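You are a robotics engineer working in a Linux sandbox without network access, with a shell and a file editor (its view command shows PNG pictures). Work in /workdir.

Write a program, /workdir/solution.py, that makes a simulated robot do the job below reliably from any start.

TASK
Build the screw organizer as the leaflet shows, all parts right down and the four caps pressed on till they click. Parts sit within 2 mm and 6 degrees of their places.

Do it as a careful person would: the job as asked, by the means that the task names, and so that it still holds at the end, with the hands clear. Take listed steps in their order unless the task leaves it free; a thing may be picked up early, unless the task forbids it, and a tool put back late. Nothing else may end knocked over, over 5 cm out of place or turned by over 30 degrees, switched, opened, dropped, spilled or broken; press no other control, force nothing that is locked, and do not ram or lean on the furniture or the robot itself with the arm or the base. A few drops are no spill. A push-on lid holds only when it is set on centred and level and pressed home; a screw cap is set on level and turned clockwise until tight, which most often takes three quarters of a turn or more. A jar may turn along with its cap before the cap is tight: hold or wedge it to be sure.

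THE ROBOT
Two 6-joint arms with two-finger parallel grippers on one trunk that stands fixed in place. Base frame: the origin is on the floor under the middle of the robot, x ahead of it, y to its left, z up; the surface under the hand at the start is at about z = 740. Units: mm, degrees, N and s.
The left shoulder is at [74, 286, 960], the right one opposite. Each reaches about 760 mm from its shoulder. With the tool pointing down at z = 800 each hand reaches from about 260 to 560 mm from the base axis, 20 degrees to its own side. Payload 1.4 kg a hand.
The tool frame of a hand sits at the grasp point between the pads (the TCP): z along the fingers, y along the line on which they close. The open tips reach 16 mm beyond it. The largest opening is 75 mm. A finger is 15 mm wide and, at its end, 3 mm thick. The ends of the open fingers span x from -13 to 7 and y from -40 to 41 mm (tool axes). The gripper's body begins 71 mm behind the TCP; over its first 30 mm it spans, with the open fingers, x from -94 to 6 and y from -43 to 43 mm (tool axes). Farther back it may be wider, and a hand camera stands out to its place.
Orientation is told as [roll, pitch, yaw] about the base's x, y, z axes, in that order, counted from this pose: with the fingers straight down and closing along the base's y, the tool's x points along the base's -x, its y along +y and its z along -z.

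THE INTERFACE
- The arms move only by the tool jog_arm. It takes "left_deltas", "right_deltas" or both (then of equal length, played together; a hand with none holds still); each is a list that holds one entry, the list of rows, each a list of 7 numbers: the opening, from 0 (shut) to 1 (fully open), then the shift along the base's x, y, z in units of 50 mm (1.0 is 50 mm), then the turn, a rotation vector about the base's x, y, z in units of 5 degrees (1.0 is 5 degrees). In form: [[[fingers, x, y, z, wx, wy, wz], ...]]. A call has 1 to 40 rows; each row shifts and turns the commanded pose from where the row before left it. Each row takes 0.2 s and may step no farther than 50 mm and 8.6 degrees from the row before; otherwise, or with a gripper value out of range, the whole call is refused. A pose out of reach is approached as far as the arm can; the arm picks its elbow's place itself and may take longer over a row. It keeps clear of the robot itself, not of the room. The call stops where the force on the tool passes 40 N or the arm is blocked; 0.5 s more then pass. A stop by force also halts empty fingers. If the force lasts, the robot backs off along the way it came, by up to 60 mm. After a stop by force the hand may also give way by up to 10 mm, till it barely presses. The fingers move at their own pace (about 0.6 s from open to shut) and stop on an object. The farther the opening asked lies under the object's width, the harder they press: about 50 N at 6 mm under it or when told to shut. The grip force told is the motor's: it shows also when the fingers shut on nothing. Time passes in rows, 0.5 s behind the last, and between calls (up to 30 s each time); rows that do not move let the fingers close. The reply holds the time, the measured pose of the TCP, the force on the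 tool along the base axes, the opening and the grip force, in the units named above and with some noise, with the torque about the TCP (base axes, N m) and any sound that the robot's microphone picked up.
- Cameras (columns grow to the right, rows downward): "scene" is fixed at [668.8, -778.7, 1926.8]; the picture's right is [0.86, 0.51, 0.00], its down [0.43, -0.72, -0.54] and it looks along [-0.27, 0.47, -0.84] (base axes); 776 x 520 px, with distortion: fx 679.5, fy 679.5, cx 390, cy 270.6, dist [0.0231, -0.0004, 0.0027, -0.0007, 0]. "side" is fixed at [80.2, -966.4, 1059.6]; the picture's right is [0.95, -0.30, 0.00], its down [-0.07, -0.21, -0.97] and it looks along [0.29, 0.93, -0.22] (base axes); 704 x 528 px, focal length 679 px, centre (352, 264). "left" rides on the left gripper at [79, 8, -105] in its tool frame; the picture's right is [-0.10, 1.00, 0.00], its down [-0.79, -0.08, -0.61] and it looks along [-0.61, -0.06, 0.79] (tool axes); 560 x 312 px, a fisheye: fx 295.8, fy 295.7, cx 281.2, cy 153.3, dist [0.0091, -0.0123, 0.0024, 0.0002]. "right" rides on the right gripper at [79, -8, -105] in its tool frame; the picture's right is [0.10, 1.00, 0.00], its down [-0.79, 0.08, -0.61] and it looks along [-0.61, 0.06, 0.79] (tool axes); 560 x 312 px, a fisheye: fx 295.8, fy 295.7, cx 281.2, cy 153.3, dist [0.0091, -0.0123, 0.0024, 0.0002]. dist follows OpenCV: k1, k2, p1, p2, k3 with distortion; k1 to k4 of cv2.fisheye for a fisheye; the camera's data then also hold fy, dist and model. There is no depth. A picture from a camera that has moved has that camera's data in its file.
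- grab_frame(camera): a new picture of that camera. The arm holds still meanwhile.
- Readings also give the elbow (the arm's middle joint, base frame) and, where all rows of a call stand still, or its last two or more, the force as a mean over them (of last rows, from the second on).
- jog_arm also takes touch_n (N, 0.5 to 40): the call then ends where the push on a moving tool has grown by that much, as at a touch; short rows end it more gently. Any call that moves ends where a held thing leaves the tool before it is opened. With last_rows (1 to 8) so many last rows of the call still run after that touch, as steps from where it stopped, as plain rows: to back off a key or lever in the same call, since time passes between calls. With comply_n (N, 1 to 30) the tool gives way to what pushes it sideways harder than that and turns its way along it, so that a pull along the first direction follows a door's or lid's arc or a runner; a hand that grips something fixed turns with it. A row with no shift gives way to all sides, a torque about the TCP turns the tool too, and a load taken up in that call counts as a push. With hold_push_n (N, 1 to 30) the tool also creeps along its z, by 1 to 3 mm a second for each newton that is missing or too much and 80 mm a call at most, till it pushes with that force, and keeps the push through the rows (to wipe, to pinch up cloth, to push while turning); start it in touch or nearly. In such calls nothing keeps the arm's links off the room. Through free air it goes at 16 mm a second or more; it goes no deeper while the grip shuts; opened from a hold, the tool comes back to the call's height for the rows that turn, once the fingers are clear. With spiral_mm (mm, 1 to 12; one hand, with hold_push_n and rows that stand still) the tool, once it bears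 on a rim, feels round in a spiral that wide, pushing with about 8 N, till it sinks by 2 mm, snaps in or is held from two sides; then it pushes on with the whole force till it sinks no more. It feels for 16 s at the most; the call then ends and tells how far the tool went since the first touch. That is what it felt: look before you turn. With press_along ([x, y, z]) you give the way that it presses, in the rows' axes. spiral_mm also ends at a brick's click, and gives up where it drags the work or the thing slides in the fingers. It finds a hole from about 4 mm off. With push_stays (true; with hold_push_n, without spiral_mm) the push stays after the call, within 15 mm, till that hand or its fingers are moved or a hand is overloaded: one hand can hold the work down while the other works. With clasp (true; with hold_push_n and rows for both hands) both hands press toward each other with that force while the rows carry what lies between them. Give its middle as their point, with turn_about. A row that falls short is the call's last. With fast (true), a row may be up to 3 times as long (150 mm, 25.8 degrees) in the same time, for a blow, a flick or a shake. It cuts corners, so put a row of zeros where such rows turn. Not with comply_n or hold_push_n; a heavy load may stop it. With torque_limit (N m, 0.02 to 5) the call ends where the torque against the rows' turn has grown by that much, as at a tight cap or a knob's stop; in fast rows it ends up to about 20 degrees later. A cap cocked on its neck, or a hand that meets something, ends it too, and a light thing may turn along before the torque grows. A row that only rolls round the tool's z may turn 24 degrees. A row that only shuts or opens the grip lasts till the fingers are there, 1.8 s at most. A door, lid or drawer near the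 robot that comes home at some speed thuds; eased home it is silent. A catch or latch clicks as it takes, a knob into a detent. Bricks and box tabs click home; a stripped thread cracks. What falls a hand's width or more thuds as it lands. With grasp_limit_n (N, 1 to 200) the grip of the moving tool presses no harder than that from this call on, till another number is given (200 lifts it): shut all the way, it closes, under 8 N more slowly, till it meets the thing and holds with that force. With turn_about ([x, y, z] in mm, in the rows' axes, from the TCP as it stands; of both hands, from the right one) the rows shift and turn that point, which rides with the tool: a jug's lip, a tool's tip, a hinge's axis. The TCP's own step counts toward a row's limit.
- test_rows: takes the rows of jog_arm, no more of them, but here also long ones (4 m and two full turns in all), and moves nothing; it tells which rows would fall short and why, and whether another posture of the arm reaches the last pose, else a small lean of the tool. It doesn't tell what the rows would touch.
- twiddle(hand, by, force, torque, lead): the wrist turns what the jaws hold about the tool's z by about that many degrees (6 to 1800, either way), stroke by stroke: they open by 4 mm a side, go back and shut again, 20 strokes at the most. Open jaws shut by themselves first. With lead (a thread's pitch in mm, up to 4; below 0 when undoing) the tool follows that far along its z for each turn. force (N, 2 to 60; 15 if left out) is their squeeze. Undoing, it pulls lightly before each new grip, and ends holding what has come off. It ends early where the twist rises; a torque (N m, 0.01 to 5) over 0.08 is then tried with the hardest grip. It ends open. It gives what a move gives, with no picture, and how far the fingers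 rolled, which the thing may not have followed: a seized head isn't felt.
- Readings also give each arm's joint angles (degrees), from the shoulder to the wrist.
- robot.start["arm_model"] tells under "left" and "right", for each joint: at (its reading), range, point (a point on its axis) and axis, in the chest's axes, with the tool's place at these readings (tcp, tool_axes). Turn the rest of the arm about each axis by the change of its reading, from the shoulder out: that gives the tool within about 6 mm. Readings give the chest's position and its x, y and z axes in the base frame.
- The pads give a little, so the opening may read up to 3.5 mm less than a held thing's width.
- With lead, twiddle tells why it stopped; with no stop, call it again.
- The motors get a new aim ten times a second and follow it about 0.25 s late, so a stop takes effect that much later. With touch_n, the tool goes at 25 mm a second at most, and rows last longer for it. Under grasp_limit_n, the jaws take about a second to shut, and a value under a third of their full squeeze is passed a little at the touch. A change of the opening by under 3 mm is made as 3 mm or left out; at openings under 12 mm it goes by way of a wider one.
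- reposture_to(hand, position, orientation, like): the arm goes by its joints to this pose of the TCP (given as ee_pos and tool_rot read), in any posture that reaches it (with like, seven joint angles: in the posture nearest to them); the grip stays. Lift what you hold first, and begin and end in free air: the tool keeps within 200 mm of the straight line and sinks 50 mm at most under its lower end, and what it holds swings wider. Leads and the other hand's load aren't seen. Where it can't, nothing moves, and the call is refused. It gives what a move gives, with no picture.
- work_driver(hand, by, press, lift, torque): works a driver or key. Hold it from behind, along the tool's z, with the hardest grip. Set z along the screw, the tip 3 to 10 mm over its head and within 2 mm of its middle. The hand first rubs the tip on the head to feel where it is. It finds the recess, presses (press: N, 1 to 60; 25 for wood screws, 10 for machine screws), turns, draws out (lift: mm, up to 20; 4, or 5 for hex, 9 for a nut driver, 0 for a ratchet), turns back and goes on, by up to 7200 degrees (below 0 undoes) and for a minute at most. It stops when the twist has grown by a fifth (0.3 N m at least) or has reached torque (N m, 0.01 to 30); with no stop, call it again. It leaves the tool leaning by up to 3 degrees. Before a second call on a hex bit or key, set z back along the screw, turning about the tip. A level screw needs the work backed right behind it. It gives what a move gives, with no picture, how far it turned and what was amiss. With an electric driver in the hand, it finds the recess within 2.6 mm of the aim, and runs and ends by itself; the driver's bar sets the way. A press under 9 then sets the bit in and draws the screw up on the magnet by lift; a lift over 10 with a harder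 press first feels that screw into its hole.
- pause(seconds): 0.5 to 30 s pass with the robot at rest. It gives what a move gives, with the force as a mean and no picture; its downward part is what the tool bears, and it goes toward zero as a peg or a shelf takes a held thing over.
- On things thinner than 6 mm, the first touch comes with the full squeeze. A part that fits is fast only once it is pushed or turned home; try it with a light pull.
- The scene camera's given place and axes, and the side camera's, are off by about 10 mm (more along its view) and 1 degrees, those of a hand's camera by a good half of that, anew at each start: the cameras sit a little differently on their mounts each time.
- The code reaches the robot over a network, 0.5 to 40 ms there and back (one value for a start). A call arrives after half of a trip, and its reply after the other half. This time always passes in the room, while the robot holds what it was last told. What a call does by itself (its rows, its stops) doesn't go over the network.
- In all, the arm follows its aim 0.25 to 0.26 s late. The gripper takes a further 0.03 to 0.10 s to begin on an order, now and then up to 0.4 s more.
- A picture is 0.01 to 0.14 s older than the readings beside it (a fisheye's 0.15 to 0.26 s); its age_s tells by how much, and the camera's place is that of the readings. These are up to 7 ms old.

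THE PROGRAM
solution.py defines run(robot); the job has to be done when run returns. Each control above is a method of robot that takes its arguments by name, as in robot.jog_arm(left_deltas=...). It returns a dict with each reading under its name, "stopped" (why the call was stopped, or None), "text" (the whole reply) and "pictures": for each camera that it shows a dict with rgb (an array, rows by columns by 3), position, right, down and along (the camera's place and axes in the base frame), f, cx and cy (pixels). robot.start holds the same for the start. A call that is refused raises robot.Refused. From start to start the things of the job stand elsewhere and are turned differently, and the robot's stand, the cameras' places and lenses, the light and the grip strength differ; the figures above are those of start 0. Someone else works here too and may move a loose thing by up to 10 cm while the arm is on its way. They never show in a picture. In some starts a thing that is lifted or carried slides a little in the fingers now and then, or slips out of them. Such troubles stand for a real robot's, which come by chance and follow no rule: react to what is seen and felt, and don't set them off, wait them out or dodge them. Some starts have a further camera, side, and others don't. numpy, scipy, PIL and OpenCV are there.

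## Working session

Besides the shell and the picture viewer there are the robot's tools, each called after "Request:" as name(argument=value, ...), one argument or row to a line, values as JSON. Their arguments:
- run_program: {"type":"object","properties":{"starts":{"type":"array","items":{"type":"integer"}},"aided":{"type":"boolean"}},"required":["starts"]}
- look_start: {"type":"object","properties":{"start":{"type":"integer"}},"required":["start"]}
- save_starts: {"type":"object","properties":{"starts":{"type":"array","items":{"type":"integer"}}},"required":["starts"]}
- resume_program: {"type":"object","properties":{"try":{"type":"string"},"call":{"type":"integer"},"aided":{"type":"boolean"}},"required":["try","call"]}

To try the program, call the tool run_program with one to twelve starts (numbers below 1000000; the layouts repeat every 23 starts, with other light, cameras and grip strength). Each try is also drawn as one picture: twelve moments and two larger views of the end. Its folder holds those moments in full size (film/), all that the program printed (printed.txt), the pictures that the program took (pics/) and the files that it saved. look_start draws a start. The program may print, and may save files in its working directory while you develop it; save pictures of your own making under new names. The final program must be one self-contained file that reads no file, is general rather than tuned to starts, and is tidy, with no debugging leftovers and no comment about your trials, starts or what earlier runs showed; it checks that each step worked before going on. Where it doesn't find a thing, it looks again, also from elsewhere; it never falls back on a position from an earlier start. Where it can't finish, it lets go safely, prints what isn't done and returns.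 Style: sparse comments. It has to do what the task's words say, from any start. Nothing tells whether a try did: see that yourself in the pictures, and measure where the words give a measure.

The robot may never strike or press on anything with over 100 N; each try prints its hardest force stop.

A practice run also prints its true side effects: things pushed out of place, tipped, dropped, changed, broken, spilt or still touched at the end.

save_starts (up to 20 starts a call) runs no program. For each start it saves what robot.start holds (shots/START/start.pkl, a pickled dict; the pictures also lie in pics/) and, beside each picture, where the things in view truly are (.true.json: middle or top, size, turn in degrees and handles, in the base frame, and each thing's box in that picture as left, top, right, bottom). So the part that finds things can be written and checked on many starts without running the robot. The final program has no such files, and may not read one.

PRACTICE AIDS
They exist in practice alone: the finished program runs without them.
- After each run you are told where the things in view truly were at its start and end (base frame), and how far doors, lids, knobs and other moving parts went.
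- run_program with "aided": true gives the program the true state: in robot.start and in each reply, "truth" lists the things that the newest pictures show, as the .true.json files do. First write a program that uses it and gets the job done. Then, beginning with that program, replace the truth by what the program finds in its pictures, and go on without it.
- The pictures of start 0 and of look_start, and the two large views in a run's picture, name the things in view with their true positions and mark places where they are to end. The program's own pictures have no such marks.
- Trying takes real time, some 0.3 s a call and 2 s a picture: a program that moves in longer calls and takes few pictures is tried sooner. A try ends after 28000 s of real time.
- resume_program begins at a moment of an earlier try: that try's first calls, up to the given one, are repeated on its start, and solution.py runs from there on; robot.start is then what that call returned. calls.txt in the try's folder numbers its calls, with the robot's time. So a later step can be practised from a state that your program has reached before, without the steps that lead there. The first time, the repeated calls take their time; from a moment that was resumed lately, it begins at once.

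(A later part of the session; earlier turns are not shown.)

```bash
cd /workdir; cat src/a_geom.py src/d_arm.py
```

```text
"""Builds the screw organizer in the leaflet's order: posts, long dividers, cross dividers, walls, caps.

Positions are in the kit's frame: its origin lies on the table under the middle of the base, with z up.
"""
import collections
import functools
import itertools

import cv2
import numpy as np
from scipy.linalg import block_diag
from scipy.optimize import linear_sum_assignment
from scipy.spatial import ConvexHull, cKDTree
from scipy.spatial.transform import Rotation

cv2.setNumThreads(1)

DEG = np.pi / 180
X, Y, Z = np.eye(3)
SIGNS = (-1, 1)
RANDOM = np.random.default_rng(0)


# ---------------------------------------------------------------- poses

def norm(v, **kw):
    return np.sqrt(np.square(v).sum(-1, **kw))


def unit(v):
    return v / (norm(v, keepdims=True) + 1e-12)


def pose(p=(0, 0, 0), w=(0, 0, 0)):
    """4x4 pose(s) from position(s) and rotation vector(s)."""
    p, w = np.broadcast_arrays(np.asarray(p, float), np.asarray(w, float))
    T = np.zeros(p.shape[:-1] + (4, 4))
    T[..., :3, :3] = Rotation.from_rotvec(np.array(w).reshape(-1, 3)).as_matrix().reshape(p.shape + (3,))
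    T[..., :3, 3] = p
    T[..., 3, 3] = 1
    return T


def shift(axis, mm):
    return pose(np.multiply.outer(mm, axis))


def turn(axis, degrees):
    return pose(w=np.multiply.outer(np.asarray(degrees) * DEG, axis))


def frame(y, z, p):
    """Pose(s) at p with the given z axis and the y axis nearest to y."""
    y, z, p = np.broadcast_arrays(y, unit(np.asarray(z, float)), p)
    x = unit(np.cross(y, z))
    T = pose(p)
    T[..., :3, :3] = np.stack([x, np.cross(z, x), z], -1)
    return T


def inv(T):
    out = np.zeros_like(T)
    out[..., :3, :3] = np.swapaxes(T[..., :3, :3], -1, -2)
    out[..., :3, 3] = -np.einsum('...ij,...j->...i', out[..., :3, :3], T[..., :3, 3])
    out[..., 3, 3] = 1
    return out


def move(T, points):
    return points @ np.swapaxes(T[..., :3, :3], -1, -2) + (T[:3, 3] if T.ndim == 2 else T[..., None, :3, 3])


def gap(A, B):
    """Shift and rotation vector that take pose B to pose A, in the outer axes."""
    R = A[..., :3, :3] @ np.swapaxes(B[..., :3, :3], -1, -2)
    w = Rotation.from_matrix(R.reshape(-1, 3, 3)).as_rotvec().reshape(R.shape[:-1])
    return np.concatenate([A[..., :3, 3] - B[..., :3, 3], w], -1)


def nudge(T, d):
    """The inverse of gap: T shifted by d[:3] and turned about its own origin by d[3:]."""
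    d = np.asarray(d, float)
    out = pose(w=d[..., 3:]) @ T
    out[..., :3, 3] = T[..., :3, 3] + d[..., :3]
    return out


def apart(A, B):
    d = gap(A, B)
    return norm(d[..., :3]), norm(d[..., 3:]) / DEG


def spread(mm, degrees, T=np.eye(4)):
    """Covariance of a pose change, from its standard deviations in the axes of T."""
    R = np.kron(np.eye(2), T[:3, :3])
    return R * np.r_[np.broadcast_to(mm, 3), np.broadcast_to(degrees, 3) * DEG] ** 2 @ R.T


def grid(*axes):
    return np.stack(np.meshgrid(*axes, indexing='ij'), -1).reshape(-1, len(axes)).astype(float)


def products(A, B):
    return (A[:, None] @ B[None]).reshape(-1, 4, 4)


# ---------------------------------------------------------------- solids

TABLE, MAT, PINE, CHERRY, WALNUT, BLACK, UNKNOWN = range(7)
TABLE_TOP = np.array([[-200, -430], [175, 440]])


class Piece:
    """A convex piece of a solid; a cut one is taken out of the others."""

    def __init__(self, corners, material, cut=False, round_side=False):
        self.corners = np.array(corners, float)
        self.material, self.cut, self.round_side = material, cut, round_side
        hull = ConvexHull(self.corners)
        _, first, face = np.unique(np.round(hull.equations, 4) + 0.0, axis=0, return_index=True, return_inverse=True)
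        face = face.ravel()
        self.normals, self.offsets = hull.equations[first, :3], -hull.equations[first, 3]
        self.triangles, self.facing = self.corners[hull.simplices], hull.equations[:, :3]
        self.lines = sorted({tuple(sorted(np.delete(hull.simplices[i], k))) for i in range(len(face)) for k in range(3)
                             if face[hull.neighbors[i, k]] != face[i]})

    def holds(self, points, margin=0):
        return (points @ self.normals.T < self.offsets + margin).all(-1)

    def span(self, origin, rays):
        """Where the rays enter and leave the piece, and through which faces."""
        rate = self.normals.astype(np.float32) @ rays.T
        rate[rate == 0] = 1e-12
        t = (self.offsets - self.normals @ origin).astype(np.float32)[:, None] / rate
        near, far = np.where(rate < 0, t, -np.inf), np.where(rate > 0, t, np.inf)
        return near.max(0), far.min(0), near, far


def box(xs, ys, zs, material, cut=False):
    return Piece(list(itertools.product(xs, ys, zs)), material, cut)


def rod(x, y, radii, zs, material, cut=False):
    n = 32 if np.max(radii) > 8 else 16
    rings = zip(np.broadcast_to(radii, len(zs)) / (1 - (np.pi / n) ** 2 / 3), zs)
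    return Piece([(x + r * np.cos(a), y + r * np.sin(a), z) for r, z in rings for a in np.arange(n) * 2 * np.pi / n],
                 material, cut, True)


def span(half, centre=0):
    return centre - half, centre + half


class Solid:
    def __init__(self, *pieces):
        self.adds = [p for p in pieces if not p.cut]
        self.cuts = [p for p in pieces if p.cut]
        self.corners = np.vstack([p.corners for p in self.adds])
        self.low, self.high = self.corners.min(0), self.corners.max(0)
        self.centre, self.radius = (self.low + self.high) / 2, norm(self.high - self.low) / 2

    def holds(self, points, margin=0):
        inside = np.any([p.holds(points, margin) for p in self.adds], 0)
        for p in self.cuts:
            inside &= ~p.holds(points, -margin)
        return inside

    @functools.lru_cache(None)
    def skin(self, step):
        """Points about a step apart all over the solid, corners first."""
        points = [self.corners]
        for a, b, c in np.vstack([p.triangles for p in self.adds]):
            n = int(max(norm(b - a), norm(c - a), norm(c - b)) / step * 1.5) + 2
            u = grid(*[np.linspace(0, 1, n)] * 2)
            points.append(a + u[u.sum(1) < 1.001] @ np.array([b - a, c - a]))
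        points = np.vstack(points)
        return points[np.unique(np.round(points / step), axis=0, return_index=True)[1]]

    @functools.lru_cache(None)
    def patches(self, count):
        """Points that share out the main material's surface evenly, with their area vectors."""
        pieces = [p for p in self.adds if p.material == self.adds[0].material]
        a, b, c = np.vstack([p.triangles for p in pieces]).transpose(1, 0, 2)
        area = norm(np.cross(b - a, c - a)) / 2
        k = np.arange(count) + 0.5
        i = np.searchsorted(np.cumsum(area), k / count * area.sum())
        u, v = np.sqrt(k * 0.7548777 % 1)[:, None], (k * 0.5698403 % 1)[:, None]
        points, facing = a[i] + u * (b[i] - a[i] + v * (c[i] - b[i])), np.vstack([p.facing for p in pieces])[i]
        outside = ~self.holds(points + 0.2 * facing)
        return points[outside], facing[outside] * area.sum() / count

    def edges(self):
        """A point for each millimetre of true edge: position, direction, rank for thinning, if on a round side, edge."""
        points, ways, soft, edge = [], [], [], []
        for piece in self.adds + self.cuts:
            for a, b in piece.corners[np.array(piece.lines)]:
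                n = max(1, int(round(norm(b - a))))
                points.append(a + np.outer((np.arange(n) + 0.5) / n, b - a))
                ways.append(np.tile(unit(b - a), (n, 1)))
                soft.append(np.full(n, piece.round_side and abs(unit(b - a)[2]) > 0.1))
                edge.append(np.full(n, len(edge) - len(edge) % (6 if piece.round_side and n < 4 else 1)))
        points, ways, soft, edge = map(np.concatenate, (points, ways, soft, edge))
        u = unit(np.cross(ways, np.where(abs(ways[:, 2:]) > 0.9, X, Z)))
        v = np.cross(ways, u)
        count = sum(self.holds(points + 0.2 * (np.cos(a) * u + np.sin(a) * v)).astype(int)
                    for a in (np.arange(8) + 0.5) * np.pi / 4)
        keep = (count % 4 != 0) | soft | (self.adds[0].material == BLACK)
        rank = np.arange(len(points)) * 0.6180339887 % 1
        return points[keep], ways[keep], rank[keep], soft[keep], edge[keep]

    def cast(self, origin, rays):
        """Depth of the first hit of each ray, its material, its normal and whether it lies in a recess."""
        n = len(rays)
        depth, material = np.full(n, np.inf, np.float32), np.zeros(n, int)
        normal, recess = np.zeros((n, 3), np.float32), np.zeros(n, bool)
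        cuts = None
        for piece in self.adds:
            t, end, near, _ = piece.span(origin, rays)
            i = np.flatnonzero((t < end) & (t > 0) & (t < depth))
            if not len(i):
                continue
            t, end, face, deep = t[i], end[i], piece.normals[near[:, i].argmax(0)], np.zeros(len(i), bool)
            if cuts is None:
                cuts = [p.span(origin, rays) for p in self.cuts]
            for p, (t0, t1, _, far) in zip(self.cuts, cuts):
                k = np.flatnonzero((t0[i] <= t + 0.01) & (t < t1[i]))
                t[k], face[k], deep[k] = t1[i[k]], -p.normals[far[:, i[k]].argmin(0)], True
            ok = (t < end - 0.01) & (t < depth[i])
            i = i[ok]
            depth[i], material[i], normal[i], recess[i] = t[ok], piece.material, face[ok], deep[ok]
        return depth, material, normal, recess


class Body:
    def __init__(self, solid, T=np.eye(4)):
        self.solid, self.T = solid, T


class Hits:
    """What a bundle of rays from one point meets first among some bodies and the table."""

    def __init__(self, bodies, origin, rays):
        n = len(rays)
        self.depth = np.where(rays[:, 2] < -1e-3, -origin[2] / np.minimum(rays[:, 2], -1e-3), 1e5)
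        spot = origin[:2] + rays[:, :2] * self.depth[:, None]
        self.material = np.where(((spot > TABLE_TOP[0]) & (spot < TABLE_TOP[1])).all(1), TABLE, UNKNOWN)
        self.normal = np.tile(Z, (n, 1))
        self.recess, self.body = np.zeros(n, bool), np.full(n, -1)
        for k, body in enumerate(bodies):
            to = move(body.T, body.solid.centre) - origin
            excess = to @ to - body.solid.radius ** 2
            i = np.flatnonzero(rays @ to > np.sqrt(excess)) if excess > 0 else np.arange(n)
            if not len(i):
                continue
            R = body.T[:3, :3]
            depth, material, normal, recess = body.solid.cast((origin - body.T[:3, 3]) @ R, np.float32(rays[i] @ R))
            ok = depth < self.depth[i]
            i = i[ok]
            self.depth[i], self.material[i], self.recess[i], self.body[i] = depth[ok], material[ok], recess[ok], k
            self.normal[i] = normal[ok] @ R.T


# ---------------------------------------------------------------- arm kinematics

SHOULDER, UPPER, FORE, KINK, WRIST = 20.0, 264.0, 252.2, 13.76 * DEG, 74.0
TCP_IN_WRIST = np.array([44.0, 0, 166.2])
FLIP = np.array([-1, 1, -1])
TABLE_HEIGHT = 740


class Chain:
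    """Six joints: swing, shoulder, elbow, wrist pitch, wrist lean and tool roll (radians, robot's base frame)."""

    def __init__(self, model, chest, side):
        self.root = np.array([*np.add(model['point'][0], chest)[:2], model['point'][1][2] + chest[2]])
        self.sign, self.zero = np.array([side, 1, 1, 1, side, side]), np.array([0, 0, 0, 0, 90, 0])
        ends = (np.delete(np.array(model['range']), 2, 0).T - self.zero) * self.sign * DEG
        self.low, self.high = ends.min(0), ends.max(0)
        self.low[4], self.high[4] = -84 * DEG, 84 * DEG

    def links(self, q, stretch=np.zeros(6)):
        """Frames of the upper arm, the forearm, the wrist and the tool."""
        a, b, c, d, e, f = np.moveaxis(np.asarray(q) / DEG, -1, 0)
        upper = pose(self.root) @ turn(Z, a) @ shift(X, SHOULDER + stretch[..., 0]) @ turn(Y, b)
        fore = upper @ shift(Z, UPPER + stretch[..., 1]) @ turn(Y, c - KINK / DEG)
        wrist = fore @ shift(Z, FORE + stretch[..., 2]) @ turn(Y, d + KINK / DEG) @ pose(WRIST * Z + stretch[..., 3:])
        return upper, fore, wrist, wrist @ turn(X, e) @ turn(Z, f) @ pose(TCP_IN_WRIST)

    def tool(self, q):
        return self.links(q)[3]

    def solve(self, T, least_bend=0):
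        """Joint angles for tool poses; one that needs a straighter elbow is drawn in toward the shoulder."""
        R = T[..., :3, :3]
        w = T[..., :3, 3] - R @ TCP_IN_WRIST - self.root
        swing = np.arctan2(w[..., 1], w[..., 0])
        c, s = np.cos(swing)[..., None], np.sin(swing)[..., None]
        out, across, up = c * R[..., 0, :] + s * R[..., 1, :], c * R[..., 1, :] - s * R[..., 0, :], R[..., 2, :]
        pitch = np.arctan2(out[..., 2], up[..., 2]) % (2 * np.pi)
        r, z = norm(w[..., :2]) - SHOULDER - WRIST * np.sin(pitch), w[..., 2] - WRIST * np.cos(pitch)
        bend = np.arccos(np.clip((r * r + z * z - UPPER ** 2 - FORE ** 2) / (2 * UPPER * FORE), -1, np.cos(least_bend)))
        shoulder = np.arctan2(r, z) - np.arctan2(FORE * np.sin(bend), UPPER + FORE * np.cos(bend))
        return np.stack([swing, shoulder, bend + KINK, pitch - shoulder - bend - KINK,
                         -np.arcsin(np.clip(across[..., 2], -1, 1)), np.arctan2(across[..., 0], across[..., 1])], -1)

    def room(self, q):
        """Degrees left to the nearest joint limit or to a nearly straight elbow."""
        return np.minimum(np.minimum(q - self.low, self.high - q).min(-1), (q[..., 2] - KINK - 10 * DEG) / 2) / DEG

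    @staticmethod
    def load(q):
        """About what gravity puts on each joint, in N m."""
        pitch = q[..., 1:4].sum(-1)
        wrist = np.sin(pitch) * (1.05 + 0.71 * np.cos(q[..., 4]))
        elbow = wrist + 5.7 * np.sin(q[..., 1] + q[..., 2] - KINK)
        none = np.zeros_like(pitch)
        return np.stack([none, elbow + 9.45 * np.sin(q[..., 1]), elbow, wrist, 0.71 * np.sin(q[..., 4]) * np.cos(pitch), none], -1)


def told_pose(place, angles):
    T = pose(place)
    T[:3, :3] = Rotation.from_euler('xyz', angles, degrees=True).as_matrix() * FLIP
    return T


def read_pose(reply, hand):
    return told_pose(reply[hand + '_ee_pos'], reply[hand + '_tool_rot'])


class Calibration:
    """A Kalman filter for all that sets the true arm off from its readings, fed by its own camera.

    The rows of x: the stand, joint zeros, sag, play taken up by gravity, link lengths, the camera's mount,
    and joint errors that hold only near the present posture.
    """

    def __init__(self, chain, mount):
        self.chain, self.nominal_mount = chain, mount
        self.kit = pose([450, 0, TABLE_HEIGHT])
        lengths, angles = np.ones(6), np.full(6, DEG)
        both = np.r_[lengths[:3], angles[:3]]
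        self.x = np.array([both * [0, 0, 0, 0, -.6, 0], 0 * angles, angles * [0, .055, .025, .08, .02, 0],
                           angles * [0, 0, 0, .16, .14, 0], 0 * lengths, 0 * both, 0 * angles])
        self.sd = np.array([both * [20, 20, 3, .4, .6, 1.2], angles * [.01, .7, .7, 2.2, 2.2, 2.6],
< truncated lines 346-350 >
...fsets(self, q, x):
        load = self.chain.load(q)
        return x[..., 1, :] + x[..., 2, :] * load + x[..., 3, :] * np.tanh(5 * load) + x[..., 6, :]

    def _stand(self, x):
        root = pose(self.chain.root)
        return inv(self.kit) @ nudge(root, x[..., 0, :]) @ inv(root)

    @property
    def stand(self):
        return self._stand(self.x)

    def links(self, q, x=None):
        x = self.x if x is None else x
        stand = self._stand(x)
        return [stand @ T for T in self.chain.links(q + self._offsets(q, x), x[..., 4, :])]

    def tool(self, q):
        return self.links(q)[3]

    def mount(self, x=None):
        return nudge(self.nominal_mount, (self.x if x is None else x)[..., 5, :])

    def rough(self, T, least_bend=0):
        """Joint angles for tool poses, good to a millimetre or two."""
        q = self.chain.solve(inv(self.stand) @ T, least_bend)
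        return q - self._offsets(q, self.x)

    def solve(self, T):
        aim, q = T, self.rough(T)
        for _ in range(3):
            aim = nudge(aim, gap(T, self.tool(q)))
            q = self.rough(aim)
        return q

    def predict(self, measure):
        """A pose as a function of the state: its value, covariance and Jacobian."""
        steps = np.maximum(self.sd.ravel(), 1e-6) * 1e-3
        poses = measure(self.x + np.vstack([0 * steps, np.diag(steps)]).reshape(-1, *self.x.shape))
        J = (gap(poses[1:], poses[0]) / steps[:, None]).T
        cov = J @ self.P @ J.T
        return poses[0], cov + np.diag(np.diag(cov)) * 0.05 ** 2 + spread(0.12, 0.02), J

    def update(self, T, cov, J, fit):
        pull = np.linalg.inv(cov)
        gain = self.P @ J.T @ pull
        self.x = self.x + (gain @ gap(fit.T, T)).reshape(self.x.shape)
        self.P = self.P - gain @ (cov - fit.cov) @ gain.T
        self.P = (self.P + self.P.T) / 2

    def slide(self, offset):
        self.kit = self.kit @ offset
        self.P = self.P + np.diag((self.sd * np.r_[0.1, [0.02] * 5, 1][:, None]).ravel() ** 2)

    def drift(self, travel):
        keep = np.ones_like(self.x)
        keep[6] = 0.9 * np.exp(-abs(travel) / (8 * DEG))
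        self.x = self.x * keep
        keep = keep.ravel()
        self.P = self.P * np.outer(keep, keep) + np.diag((1 - keep ** 2 + 0.002 ** 2) * self.sd.ravel() ** 2)


# ---------------------------------------------------------------- driving one arm

PLAY = np.array([.18, .07, .035, .05, .1, .08]) * DEG
FRICTION = np.array([.34, .18, .9, .75, .75, .7]) * DEG
FRICTION_PER_LOAD = np.array([0, .115, 0, 0, 0, 0]) * DEG
BIAS = np.array([0, -.17, -.14, 0, 0, 0]) * DEG
BIAS_PER_LOAD = np.array([0, 0, 0, 0, -.5, 0]) * DEG
LAG = np.array([.06, .06, .06, .18, .14, .14])
PULSE_YIELD = np.array([.4, .55, .55, .5, .55, .5])
PULSE_SCATTER = np.array([.1, .22, .22, .07, .06, .06]) * DEG
STIFFNESS = np.array([80, 80, 80, 10, 10, 10])
SHOULDER_JOINT = np.eye(6)[1]
ROW_S, ROW_MM, ROW_DEG = 0.2, 48, 8.3
ROW_UNIT, ROW_GRAIN = np.repeat([50, 5 * DEG], 3), np.repeat([0.1, 0.01 * DEG], 3)


class Arm:
    """Joint-space control through jog_arm.

    read is what the motors tell, q the links' angles behind the play, and aim what was commanded. To move a
    joint, its aim is set past its friction; at rest the aim lies where friction holds the joint fast.
    """

    def __init__(self, robot, hand):
        start = robot.start
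        self.robot, self.hand, self.side = robot, hand, 1 if hand == 'left' else -1
        self.chain = Chain(start['arm_model'][hand], start['chest position'], -self.side)
        self.lens = View(start['pictures'][hand])
        self.model = Calibration(self.chain, inv(read_pose(start, hand)) @ self.lens.told)
        self.read = self._motors(start)
        self.q, self.aim, self.command = self.read.copy(), self.read.copy(), None
        self.bias, self.friction = self.unhindered = BIAS, FRICTION
        self.opening = self.asked = min(start[hand + '_opening'], FULL_OPEN)
        self.part = self.grip = self.planned = self.width = self.other = None
        self.clicks = self.misses = 0
        self.anchored = False

    @property
    def tool(self):
        return self.model.tool(self.q)

    @property
    def gape(self):
        return max(self.opening, self.asked)

    def bodies(self, q=None):
        links = self.model.links(self.q if q is None else q)
        return gripper(links[3], self.opening, FINGER_SEEN) + [Body(s, T) for s, T in zip(LINKS, links)]

    def points(self, q, opening):
        """Points on the fingers, on the rest of the hand with the wrist, and on the arm, at postures q."""
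        upper, fore, wrist, tool = self.model.links(q)
        return (move(tool, finger_points(opening)),
                np.concatenate([move(tool, PALM.skin(12)), move(wrist, LINKS[2].skin(24))], -2),
                np.concatenate([move(upper, LINKS[0].skin(36)), move(fore, LINKS[1].skin(36))], -2))

    def _motors(self, reply):
        """The motors' angles that agree best with the rounded pose and joint readings."""
        T = read_pose(reply, self.hand)
        q = self.chain.solve(T)
        joints = (np.delete(reply[self.hand + '_joint angles'], 2) - self.chain.zero) * self.chain.sign * DEG
        J = slopes(lambda q: gap(self.chain.tool(q), T) / np.repeat([1, DEG], 3), q) * DEG
        return q + np.linalg.solve(J.T @ J + np.eye(6), np.clip(joints - q, -0.3 * DEG, 0.3 * DEG))

    def take(self, read, path=()):
        """Takes a new reading, reached by way of the given motor angles."""
        before = self.q
        for row in [*path, read]:
            self.q = np.clip(self.q, row - PLAY, row + PLAY)
        self.read = read
        if len(path):
            self.model.drift(self.q - before)
        if self.part is not None:
            self.part.T = self.tool @ self.grip

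    def _lead(self, q, way):
        """How far the aim lies from the motors' angles q while they move that way, or rest (way 0)."""
        load = self.chain.load(q)
        return self.bias + BIAS_PER_LOAD * load + way * (self.friction + FRICTION_PER_LOAD * abs(load))

    def _learn(self, missing, way, rate):
        missing = np.clip(missing, -0.6 * DEG, 0.6 * DEG) * rate
        self.bias = np.clip(self.bias + 0.7 * missing, BIAS - DEG, BIAS + DEG)
        self.friction = np.clip(self.friction + 0.3 * missing * way, 0.65 * FRICTION - 0.1 * DEG, FRICTION + 0.4 * DEG)

    def _row(self, T):
        """The row to a commanded pose, rounded as the robot rounds it, so that no error adds up."""
        step = np.round(gap(T, self.command) / ROW_GRAIN) * ROW_GRAIN
        self.command = nudge(self.command, step)
        return [float(self.asked / FULL_OPEN), *(step / ROW_UNIT).tolist()]

    def _anchor(self):
        """Sets the robot's commanded pose to where the arm is, as rows tell only changes of it."""
        T = self.chain.tool(self.read)
        place, angles = T[:3, 3].round(1), Rotation.from_matrix(T[:3, :3] * FLIP).as_euler('xyz', degrees=True).round(1)
        self.aim, self.command = self.read, told_pose(place, angles)
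        try:
            self.robot.reposture_to(hand=self.hand, position=place.tolist(), orientation=angles.tolist())
            self.anchored = True
        except self.robot.Refused as refusal:
            note('ANCHOR', refusal)

    def send(self, aims):
        """Commands a list of joint aims, one to a row, splitting rows that are too long. Gives the new reading."""
        if not self.anchored:
            self._anchor()
        rows, last = [], self.aim
        for aim in np.clip(aims, self.chain.low + 0.01, self.chain.high - 0.01):
            mm, degrees = apart(self.chain.tool(aim), self.chain.tool(last))
            n = int(max(mm / ROW_MM, degrees / ROW_DEG)) + 1
            rows += list(last + np.outer(np.arange(1, n + 1) / n, aim - last))
            last = aim
        for k in range(0, len(rows), 40):
            deltas = [[self._row(T) for T in self.chain.tool(np.array(rows[k:k + 40]))]]
            self.anchored = False
            reply = self.robot.jog_arm(**{self.hand + '_deltas': deltas})
            self.aim = rows[k:k + 40][-1]
            self.clicks += 'snap' in reply['text'] or 'click' in reply['text']
            for arm in (self, self.other):
                arm.opening = reply[arm.hand + '_opening']
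            self.other.take(self.other._motors(reply))
            self.force = np.array(reply.get(self.hand + '_mean force', reply[self.hand + '_ft_force']))
            extra = [l for l in reply['text'].split('\n') if not l.startswith(('left_', 'right_', 'chest', 'time_s')) and 'joints allow' not in l]
            if extra: note('TEXT', self.hand, extra)
            if reply['stopped'] or 'short by' in reply['text']:
                self.aim = self._motors(reply)
                self.take(self.aim, [self.aim])
                raise Stopped(f'the {self.hand} arm was stopped: {reply["stopped"] or "out of reach"}')
            self.anchored = True
        return self._motors(reply)

    def follow(self, path, free=True):
        """Moves the links along joint angles, one to a row. Unless free, the tool may meet something."""
        path = np.where(abs(np.asarray(path) - self.q).max(0) < 0.1 * DEG, self.q, path)
        steps = np.diff(np.vstack([self.q, path]), axis=0)
        ways = np.array(list(itertools.accumulate(np.sign(steps.round(7)), lambda old, new: np.where(new, new, old))))
        motors = np.where(ways, path + ways * PLAY, self.read)
        aims = motors + self._lead(path, ways) + LAG / ROW_S * np.vstack([steps[1:] + steps[:-1], 0 * steps[:1]]) / 2
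        far = (abs(motors - self.read).max(0) > 0.6 * DEG) & free
        read = self.send([*aims, aims[-1], aims[-1]] + [motors[-1] + self._lead(path[-1], 0)] * free)
        self._learn(far * (motors[-1] - read), ways[-1], 0.45)
        self.take(read, np.where(far, motors + read - motors[-1], read))

    def travel(self, waypoints):
        """A smooth move through joint waypoints."""
        dense = interpolate([self.q, *waypoints], 1.0)
        tool = self.chain.tool(dense)
        mm, degrees = apart(tool[1:], tool[:-1])
        rows = np.r_[0, np.cumsum(np.max([mm / 40, degrees / 7.5, abs(np.diff(dense, axis=0)).max(1) / (9 * DEG)], 0))]
        self.bias, self.friction = self.unhindered
        self.follow(resample(dense, rows, ease(int(rows[-1] + 2.5)) * rows[-1]))
        note('    travel', self.hand, (self.q - dense[-1]) / DEG, self.bias / DEG)
        if abs(self.q - dense[-1]).max() > 3 * DEG:
            raise Trouble(f'the {self.hand} arm was held up')
        self.unhindered = self.bias, self.friction

    def line(self, T, speed=50, free=True):
        """A straight move of the tool to the pose T; tells whether it got there."""
        d = gap(T, self.tool)
        n = int(max(norm(d[:3]) / speed, norm(d[3:]) / DEG / 15) / ROW_S + 2.5)
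        self.bias, self.friction = self.unhindered
        self.follow(self.model.solve(nudge(self.tool, np.outer(ease(n), d))), free)
        if free: note('    line', self.hand, gap(self.tool, T)[:3])
        return apart(self.tool, T)[0] < 9

    def pulse(self, step):
        """A small step of some joints, by a short push past their friction."""
        way, before = np.sign(step), self.read
        wanted = np.where(way, self.q + step + way * PLAY - before, 0)
        push = before + self._lead(before, way) + wanted / PULSE_YIELD
        read = self.send([push, push, before + wanted + self._lead(before, 0)])
        stuck = (read - before) * way < 0.03 * DEG
        self._learn(abs(way) * (wanted + before - read) / PULSE_YIELD + stuck * way * 0.15 * DEG, way, 0.55)
        self.take(read, [read])

    def trim(self, errors, tries=8):
        """Small steps of as few joints as will do, until all errors(tool pose) are under 1."""
        for _ in range(tries):
            error = errors(self.tool)
            if abs(error).max() < 1:
                return True
            A, options = slopes(lambda q: errors(self.model.tool(q)), self.q), []
            for use in grid(*[(0, 1)] * 6)[1:]:
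                step = -np.linalg.solve((A * use).T @ (A * use) + np.eye(6) / DEG ** 2, (A * use).T @ error)
                scatter = norm(A.T) * use * (PULSE_SCATTER + 0.2 * abs(step))
                options.append((norm(A @ step + error) ** 2 + scatter @ scatter, step))
            step = min(options, key=lambda option: option[0])[1]
            if abs(step).max() > 0.9 * DEG:
                self.follow(self.q + np.outer(ease(3), step))
            else:
                self.pulse(step)
            note('   trim', error, step / DEG)
        return abs(errors(self.tool)).max() < 1

    def reach(self, T, speed=50, within=1.0):
        """A straight move that ends within so many millimetres and degrees."""
        def errors(tool):
            return gap(tool, T) / np.repeat([within, within * DEG], 3)

        arrived = apart(self.tool, T)[0] < 4 or self.line(T, speed)
        if not arrived or not self.trim(errors, 4) and apart(self.tool, T)[0] > within + 3:
            raise Trouble(f'the {self.hand} hand has met something')

    def dip(self, angle, free):
        """Lowers or raises the tool by the shoulder alone, while friction holds all other joints still."""
        self.follow(self.q + np.outer(ease(5), angle * SHOULDER_JOINT), free)

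    def press(self, force, point, rows=3):
        """Pushes with a force through a point, by setting the aim as far off as the joints' springs need."""
        local = move(inv(self.tool), point)
        give = slopes(lambda q: move(self.model.tool(q), local[None])[:, 0], self.q).T @ force / 1000 / STIFFNESS
        aim = self.read + give + self._lead(self.read, np.clip(give / (0.5 * DEG), -1, 1))
        self.take(self.send([*(self.aim + np.outer(np.arange(1, rows + 1) / rows, aim - self.aim)), aim, aim]))

    def rest(self, rows=1):
        aim = self.read + self._lead(self.read, 0)
        self.take(self.send(self.aim + np.outer(np.arange(1, rows + 1) / rows, aim - self.aim)))

    def set_fingers(self, opening):
        self.asked = float(np.clip(opening, 0, FULL_OPEN))
        self.take(self.send([self.aim] * 2))


def slopes(function, q):
    values = function(q + np.vstack([np.zeros(6), np.eye(6) * 1e-4]))
    return (values[1:] - values[0]).T / 1e-4


def ease(n):
    """Fractions of a move at the ends of n rows, slow at the start and slower at the end."""
    speed = np.minimum(np.minimum((np.arange(n) + 1) / 2, (np.arange(n, 0, -1) - 0.4) / 2.6), 1)
    return np.cumsum(speed) / speed.sum()


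def resample(path, marks, at):
    return np.stack([np.interp(at, marks, column) for column in np.transpose(path)], 1)


def interpolate(waypoints, degrees):
    lengths = abs(np.diff(waypoints, axis=0)).max(1) / DEG + 1e-6
    marks = np.r_[0, np.cumsum(lengths)]
    return resample(waypoints, marks, np.union1d(np.arange(0, marks[-1], degrees), marks))
```

```bash
cd /workdir; sed -n 80,100p src/d_arm.py; cat src/b_models.py src/e_scene.py
```

```text
        lengths, angles = np.ones(6), np.full(6, DEG)
        both = np.r_[lengths[:3], angles[:3]]
        self.x = np.array([both * [0, 0, 0, 0, -.6, 0], 0 * angles, angles * [0, .055, .025, .08, .02, 0],
                           angles * [0, 0, 0, .16, .14, 0], 0 * lengths, 0 * both, 0 * angles])
        self.sd = np.array([both * [20, 20, 3, .4, .6, 1.2], angles * [.01, .7, .7, 2.2, 2.2, 2.6],
                            angles * [0, .03, .03, .08, .06, 0], angles * [0, 0, 0, .08, .08, 0], lengths,
                            both * [6, 6, 7, .6, .6, .7], angles * [.04, .03, .03, .08, .1, .06]])
        self.P = np.diag(self.sd.ravel() ** 2)

    def _offsets(self, q, x):
        load = self.chain.load(q)
        return x[..., 1, :] + x[..., 2, :] * load + x[..., 3, :] * np.tanh(5 * load) + x[..., 6, :]

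    def _stand(self, x):
        root = pose(self.chain.root)
        return inv(self.kit) @ nudge(root, x[..., 0, :]) @ inv(root)

    @property
    def stand(self):
        return self._stand(self.x)



# ---------------------------------------------------------------- the gripper, in its tool frame

def finger(sign, *sections):
    """A finger with its pad at y = 0, from cross-sections (z, x from, x to, y from, y to)."""
    rings = [[(x, sign * y, z) for x in (x0, x1) for y in (y0, y1)] for z, x0, x1, y0, y1 in sections]
    return Solid(*[Piece(a + b, BLACK) for a, b in zip(rings, rings[1:])])


FULL_OPEN = 75
FINGER_SEEN = {s: finger(s, (12.7, -5.7, 7.15, -0.4, 1.85), (-14.85, -31.2, 7.95, 0.85, 6.4),
                         (-55.1, -61.7, 8.45, 2.4, 22.65), (-62, -61.7, 8.45, 2.4, 22.65)) for s in SIGNS}
FINGER = {s: finger(s, (16, -6, 6, 0, 3), (-15, -33, 8, 0, 6.5), (-40, -60, 8, 2, 17), (-53, -94, 8, 2, 22),
                    (-64, -94, 8, 2, 23)) for s in SIGNS}
PALM = Solid(box((-96, 8), span(50), (-86, -64), BLACK), box((-97, -14), span(31), (-104, -86), BLACK),
             box((-75, -14), span(31), (-195, -104), BLACK), box((-14, 70), span(15), (-131, -113), BLACK),
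             Piece([(x, y, z) for x, z in ((89, -97), (69, -113), (85, -134), (105, -118)) for y in span(22)], BLACK))
LINKS = (Solid(box(span(38), span(38), (-20, 295), UNKNOWN)),
         Solid(Piece([(x, y, z) for x, z in ((-92, -10), (36, -30), (-40, 270), (36, 270)) for y in span(38)], UNKNOWN)),
         Solid(box((-95, -28), span(33), span(33), BLACK), box((-85, 34), span(36), (-105, -30), BLACK)))


def gripper(T, opening, fingers=FINGER):
    return [Body(fingers[s], T @ shift(Y, s * opening / 2)) for s in SIGNS] + [Body(PALM, T)]


def finger_points(opening):
    """Points on both fingers, for one opening or several."""
    return np.concatenate([FINGER[s].skin(6) + np.multiply.outer(s * opening / 2, Y)[..., None, :] for s in SIGNS], -2)


# ---------------------------------------------------------------- the kit

MAT_Z, BASE_Z, GROOVE_Z = 9, 27, 23
STOCK = (-87, -29, 29, 87)
CORNERS = ((-70, -100), (70, -100), (70, 100), (-70, 100))
GROOVE_X, NOTCH_Y, RACK_Y, HOLDER_Y = 22.5, 33.2, 310, 168


def fixed_kit():
    def block(xs, ys, top, *cuts):
        return Body(Solid(box(xs, ys, (MAT_Z, top), PINE), *cuts))

    bodies = [Body(Solid(box(span(114.8), span(415), (0, MAT_Z), MAT))),
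              block(span(87.8), span(117.8), BASE_Z,
                    *[box(span(7.45, x), span(7.45, y), (BASE_Z - 13, BASE_Z), PINE, True) for x, y in CORNERS],
                    *[box(span(3.8, s * GROOVE_X), span(96.5), (GROOVE_Z, BASE_Z), PINE, True) for s in SIGNS]),
              block(span(103.7), span(17.8, HOLDER_Y), 22,
                    *[box(span(8.1, x), span(8.1, HOLDER_Y), (MAT_Z, 22), PINE, True) for x in STOCK]),
              block(span(103.7), span(15, -HOLDER_Y), 19,
                    *[rod(x, -HOLDER_Y, 4.5, (MAT_Z, 19), PINE, True) for x in STOCK])]
    for s in SIGNS:
        bodies += [block(span(5, s * 95), span(49.2), 16.2), block(span(39.3), span(5, s * 125), 16.2)]
        for y in (RACK_Y + s * 45, -RACK_Y + s * 54):
            bodies.append(block(span(99.8), span(6.8, y), 22.8,
                                *[box(span(4.2, x), span(6.8, y), (MAT_Z, 22.8), PINE, True) for x in STOCK]))
    return bodies


KIT = fixed_kit()


class Kind:
    """A kind of part; twins are the turns that leave it looking the same.

    On its way into a site it passes rims at the given heights, where its keys must be in line with its
    mates to within play (along and across).
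    """

    def __init__(self, name, solid, twins, sites, pinches, stock, mate, rims, keys, play):
        self.name, self.solid, self.twins, self.pinches, self.mate, self.rims = name, solid, twins, pinches, mate, rims
        self.material = solid.adds[0].material
        self.sites = [pose(p) @ turn(Z, yaw) for p, yaw in sites]
        self.keys, self.play = np.array(keys, float), np.array(play)
        self.stock = [pose([x, y, MAT_Z - solid.low[2]]) @ turn(Z, 90) for x, y in stock]

    def foot(self, T):
        return T @ shift(Z, self.solid.low[2])

    def slack(self, site):
        """The covariance, about its foot, of a part that rests in a site."""
        along, across = 0.6 * self.play
        swing = across / self.solid.high[0] / DEG
        return spread((along, across, 0.2), (0.6, min(swing, 0.6), swing), site)

    def grasps(self):
        """Tool poses in the part's frame, the part's width between the pads, and a cost for a weak hold."""
        pad = np.insert(grid(np.arange(-29, 7, 2), np.arange(-13, 16, 2)), 1, 0, 1)
        pad = pad[FINGER[1].holds(pad + 0.5 * Y)]
        found = []
        for axis, width, anchors, backs, step in self.pinches:
            ways = move(turn(axis, np.arange(0, 360, step)), np.roll(axis, 1)[None])[:, 0]
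            G = np.array([(way, anchor - back * way) for anchor in anchors for way in ways for back in backs])
            G = frame(axis, G[:, 0], G[:, 1])
            area = np.min([self.solid.holds(move(G, pad + s * (width / 2 - 0.5) * Y)).sum(1) for s in SIGNS], 0) * 4
            ok = (area >= 30) & (move(inv(G), self.solid.corners)[..., 2].min(1) > -52)
            cost = 25 / area[ok] + (norm(G[ok, :2, 3]) / 70) ** 2 + 2 * (width > 60)
            found.append((G[ok], np.full(ok.sum(), float(width)), cost))
        return [np.concatenate(column) for column in zip(*found)]


def panel(name, material, length, height, notches, sites, stock, mate, rims, play, key=None):
    a, h = length / 2, height / 2
    solid = Solid(box(span(a), span(3), span(h), material),
                  *[box(span(3.85, x), span(3), zs, material, True) for x, zs in notches])
    along = np.linspace(10 - a, a - 10, int(length / 12))
    rim = np.vstack([grid(along, [0], (8 - h, h - 8)), grid((8 - a, a - 8), [0], (-8, 8))])
    twins = turn(Z, (0, 180)) if notches else products(turn(Z, (0, 180)), turn(X, (0, 180)))
    pinches = [(Y, 6, rim, (0, 6), 7.5)] + [(s * Z, height, grid(along[1::2], [0], [0]), (13.7, 16), 7.5) for s in SIGNS]
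    return Kind(name, solid, twins, sites, pinches, stock, mate, rims, grid(span(key or a), [0], [-h]), play)


POST = Kind('corner post',
            Solid(box(span(12), span(12), (-23, 35), WALNUT), box(span(7), span(7), (-35, -23), WALNUT),
                  box((6, 12), span(3.5), (-23, 35), WALNUT, True), box(span(3.5), (6, 12), (-23, 35), WALNUT, True),
                  rod(0, 0, 4, (23, 35), WALNUT, True)),
            turn(Z, [0]), [((x, y, BASE_Z + 23), 90 * k) for k, (x, y) in enumerate(CORNERS)],
            [(axis, 24, grid([0], [0], heights), backs, step) for axis in (X, Y, -X, -Y)
             for heights, backs, step in (((29, 20, 8, -4, -15), (0, 7), 7.5), ((32, -19), (11, 15), 2))]
            + [(s * Z, 70, [np.zeros(3)], (6, 10, 14), 2.5) for s in SIGNS], [], None, [12],
            grid(span(7), span(7), [-35]), (0.5, 0.5))
LONG_DIVIDER = panel('long divider', CHERRY, 191, 56, [(s * NOTCH_Y, (1.5, 28)) for s in SIGNS],
                     [((s * GROOVE_X, 0, GROOVE_Z + 28), 90) for s in SIGNS], [(x, -RACK_Y) for x in STOCK[2:]],
                     None, [4], (1, 0.8))
CROSS_DIVIDER = panel('cross divider', CHERRY, 131, 52, [(s * GROOVE_X, (-26, 1)) for s in SIGNS],
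                      [((0, s * NOTCH_Y, BASE_Z + 26), 0) for s in SIGNS], [(x, -RACK_Y) for x in STOCK[:2]],
                      LONG_DIVIDER, [52, 25.5], (0.85, 0.85), GROOVE_X)
LONG_WALL = panel('long wall', PINE, 187, 57, [], [((s * 70, 0, BASE_Z + 28.5), 90) for s in SIGNS],
                  [(x, RACK_Y) for x in STOCK[2:]], POST, [58, 58], (2, 0.5))
SHORT_WALL = panel('short wall', PINE, 127, 57, [], [((0, s * 100, BASE_Z + 28.5), 0) for s in SIGNS],
                   [(x, RACK_Y) for x in STOCK[:2]], POST, [58, 58], (2, 0.5))
CAP = Kind('cap', Solid(rod(0, 0, (14.9, 14.9, 10, 3), (-6, 5, 6.7, 8), WALNUT),
                        rod(0, 0, (2.6, 3.8, 3.8), (-14, -12.6, -6), PINE)),
           turn(Z, np.arange(0, 360, 15)), [((x, y, BASE_Z + 58 + 6), 0) for x, y in CORNERS],
           [(s * Y, 30, [np.zeros(3)], (5, 8, 11, 14), 7.5) for s in SIGNS], [], POST, [8], [(0, 0, -14)], (0.7, 0.7))
CAP_HOLDER = [pose([x, -HOLDER_Y, 25]) for x in STOCK]
CAP_TIPPED = 34
WALLS = (LONG_WALL, SHORT_WALL)
ORDER = (POST, LONG_DIVIDER, CROSS_DIVIDER, *WALLS, CAP)


class Part(Body):
    """One loose part. T is None while it is not known where it is.

    site is the place that it was let go in, and home tells that it was seen right down in it.
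    """

    def __init__(self, kind, T=None):
        super().__init__(kind.solid, T)
        self.kind, self.site, self.fails = kind, None, 0
        self.held = self.clicked = self.home = False
        self.views, self.certain = [], T is not None

    def settle(self, fit, views):
        """Takes the pose found in some pictures."""
        self.T, self.views = fit.T, seeing(views, self.kind, fit.T)
        self.certain = fit.quality > 0.55 and fit.lead > 22 and len(self.views) > 1


# ---------------------------------------------------------------- what is where

def match_kit(view, bodies, yaws, reach):
    """Slides a drawing of the kit over the picture as laid onto the table. Gives the score and the kit's offset."""
    step, weights, start = 5, np.array([3, 2, 0.6]), view.T
    sizes = np.array([135, 435])
    best = -1, np.eye(4)
    for yaw in yaws:
        view.T = turn(Z, -yaw) @ start
        xs, ys = (np.arange(-n, n + 1, step) for n in sizes)
        material = Hits(bodies, view.eye, unit(grid(xs, ys, [20]) - view.eye)).material
        drawing = np.float32(LIT[np.where(material == UNKNOWN, TABLE, material)] * weights).reshape(len(xs), -1, 3)
        xs, ys = (np.arange(-n, n + 1, step) for n in sizes + reach)
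        pixels = view.project(grid(xs, ys, [20]))
        seen = view.shows(pixels) & (Hits(view.blockers, view.eye, unit(grid(xs, ys, [20]) - view.eye)).body < 0)
        laid = np.clip(view.tint(pixels), -1.2, 1.2) * weights
        laid, seen = np.float32(laid * seen[:, None]).reshape(len(xs), -1, 3), np.float32(seen).reshape(len(xs), -1)

        def total(a, b):
            return cv2.matchTemplate(a, np.ascontiguousarray(b), cv2.TM_CCORR)

        ones = np.ones(drawing.shape[:2], np.float32)
        n = total(seen, ones) + 1
        a = np.stack([total(np.ascontiguousarray(laid[..., c]), ones) for c in range(3)], -1)
        b = np.stack([total(seen, drawing[..., c]) for c in range(3)], -1)
        score = (total(laid, drawing) - (a * b).sum(-1) / n) / np.sqrt(
            (total((laid ** 2).sum(-1), ones) - (a * a).sum(-1) / n + 50)
            * (total(seen, (drawing ** 2).sum(-1)) - (b * b).sum(-1) / n + 50))
        i, j = np.unravel_index(score.argmax(), score.shape)
        if score[i, j] > best[0]:
            best = score[i, j], turn(Z, yaw) @ pose([i * step - reach, j * step - reach, 0])
    view.T = start
    return best


class Trouble(Exception):
    """A step did not work."""


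class Stopped(Trouble):
    """The robot cut a move short."""


class Scene:
    """The arms, the parts and the cameras, all placed in the kit's frame."""

    def __init__(self, robot):
        self.robot = robot
        self.arms = [Arm(robot, hand) for hand in ('left', 'right')]
        self.arms[0].other, self.arms[1].other = self.arms[::-1]
        self.parts = [Part(kind, T) for kind in ORDER for T in kind.stock or [None] * len(kind.sites)]
        self.mounts, self.placed_at, self.slid = {}, {}, np.eye(4)

    @property
    def kit(self):
        """The kit's pose in the robot's base frame."""
        return inv(self.arms[0].model.stand)

    def bodies(self, *but):
        return KIT + [p for p in self.parts if p.T is not None and p not in but]

    def _landmarks(self):
        """What a camera is placed by, and what may hide it."""
        loose = [p for p in self.parts if p.T is not None and not (p.home or p.kind.stock and p.certain and not p.fails)]
        return self.bodies(*loose), loose

    def _grab(self, name):
        view = View(self.robot.grab_frame(camera=name)['pictures'][name])
        view.name = name
        return view

    def _put(self, view, T):
        view.T = T
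        view.blockers = self.arms[0].bodies() + self.arms[1].bodies()

    def find_kit(self):
        """Finds the kit in the fixed cameras' pictures, and those cameras by the kit."""
        marks, _ = self._landmarks()
        for name in ('scene', 'side'):
            if name not in self.robot.start['pictures'] or name in self.mounts:
                continue
            view = self._grab(name)
            kit = self.arms[0].model.kit
            self._put(view, inv(kit) @ view.told)
            score, offset = match_kit(view, marks, range(-30, 31, 5), 80 if self.mounts else 350)
            view.T = inv(offset) @ view.T
            view.tune(marks)
            L = lever(np.zeros(3), view.eye)
            cov = L @ spread(6, (1, 1, 2.5)) @ L.T + spread((10, 10, 15), 0.05)
            if fit_camera(view, view.T, cov, marks, [], (14, 6, 3, 2), 600).quality > 0.42 and score > 0.4:
                if not self.mounts:
                    self.arms[0].model.kit = self.arms[1].model.kit = kit @ offset
                self.mounts[name] = view.T
        return bool(self.mounts)

    def follow_kit(self):
        """Looks whether the kit has slid on the table, and if so tells all places anew."""
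        (name, mount), (marks, loose) = next(iter(self.mounts.items())), self._landmarks()
        view, = self.shoot(name)
        L, ends = lever(np.zeros(3), view.eye), grid(span(115), span(415), [0])
        cov = L @ spread((4, 4, 0.05), (0.01, 0.01, 0.6)) @ L.T + spread(0.01, 0.001)
        fit = fit_camera(view, mount, cov, marks, loose, (6, 3, 2))
        if fit.quality < 0.55:
            view.T = mount
            start = inv(match_kit(view, marks, range(-15, 16, 3), 110)[1]) @ mount
            fit = max(fit, fit_camera(view, start, cov * 2, marks, loose, (10, 5, 3, 2), 300), key=lambda fit: fit.score)
        d = gap(mount @ inv(fit.T), np.eye(4)) * [1, 1, 0, 0, 0, 1]
        offset = pose(d[:3], d[3:])
        note('kit', d / np.repeat([1, DEG], 3), 'q %.2f n %d' % (fit.quality, fit.count))
        if fit.quality > 0.42 and norm(move(offset, ends) - ends).max() > 2:
            note('KIT SLID')
            self.mounts = {name: inv(offset) @ T for name, T in self.mounts.items()}
            self.slid, self.placed_at = self.slid @ offset, {}
            for part in self.parts:
                if part.T is not None and lowest(part.solid, part.T) < MAT_Z / 2:
                    part.T, part.views = inv(offset) @ part.T, []
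            for arm in self.arms:
                arm.model.slide(offset)
                arm.take(arm.read)

    def shoot(self, *cameras):
        """New pictures from hands or named fixed cameras, each with its camera placed."""
        views = [self._grab(getattr(camera, 'hand', camera)) for camera in cameras]
        for camera, view in zip(cameras, views):
            if isinstance(camera, Arm):
                self._place(camera, view)
            else:
                self._put(view, self.mounts[camera])
                view.tune(self.bodies())
        return views

    def _place(self, arm, view):
        model, (marks, loose) = arm.model, self._landmarks()
        moved = abs(arm.read - self.placed_at.get(arm, np.inf)).max() > 0.01 * DEG
        view.T = arm.tool @ model.mount()
        if moved and arm.part is None:
            self._fit_fingers(arm, view)
        T, cov, J = model.predict(lambda x: model.links(arm.q, x)[3] @ model.mount(x))
        self._put(view, T)
        view.tune(marks + loose)
        doubt = view.doubt(cov)
        starts = [(T, doubt)]
        if doubt > 10:
            starts += [(inv(match_kit(view, marks, range(-6, 7, 3), 60)[1]) @ T, 8), (T, doubt / 2)]
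        view.fit = max((fit_camera(view, T, cov, marks, loose, *stages_for(pixels), start) for start, pixels in starts),
                       key=lambda fit: fit.score)
        view.placed = view.fit.quality > 0.45 and view.fit.count > 20 * min(doubt, 10)
        if view.placed:
            view.T, view.cov = view.fit.T, view.fit.cov
            if moved:
                model.update(T, cov, J, view.fit)
            note('    cam', arm.hand, gap(view.T, T) / np.repeat([1, DEG], 3), 'q %.2f n %d' % (view.fit.quality, view.fit.count))
            self.placed_at[arm] = arm.read
            arm.take(arm.read)
            view.tune(marks + loose)
        else:
            note('    cam LOST', arm.hand, 'q %.2f n %d' % (view.fit.quality, view.fit.count))
            view.T, view.cov = T, cov

    def _fit_fingers(self, arm, view):
        """Refines the camera's place on the hand by the fingers' outline."""
        T, cov, J = arm.model.predict(lambda x: view.T @ inv(arm.model.mount(x)))
        doubt = np.sqrt(np.trace(cov[:3, :3])) * 1.5
        if doubt > 0.6 and abs(arm.opening - arm.asked) < 2:
            cov = cov + spread(0.5, 0.3)
            fit = fit_bodies(lambda T: gripper(T, min(arm.asked, 74.4), FINGER_SEEN)[:2], T, cov, [view], self.bodies(),
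                             *stages_for(doubt + 1))
            if fit.quality > 0.5:
                arm.model.update(T, cov, J, fit)
```

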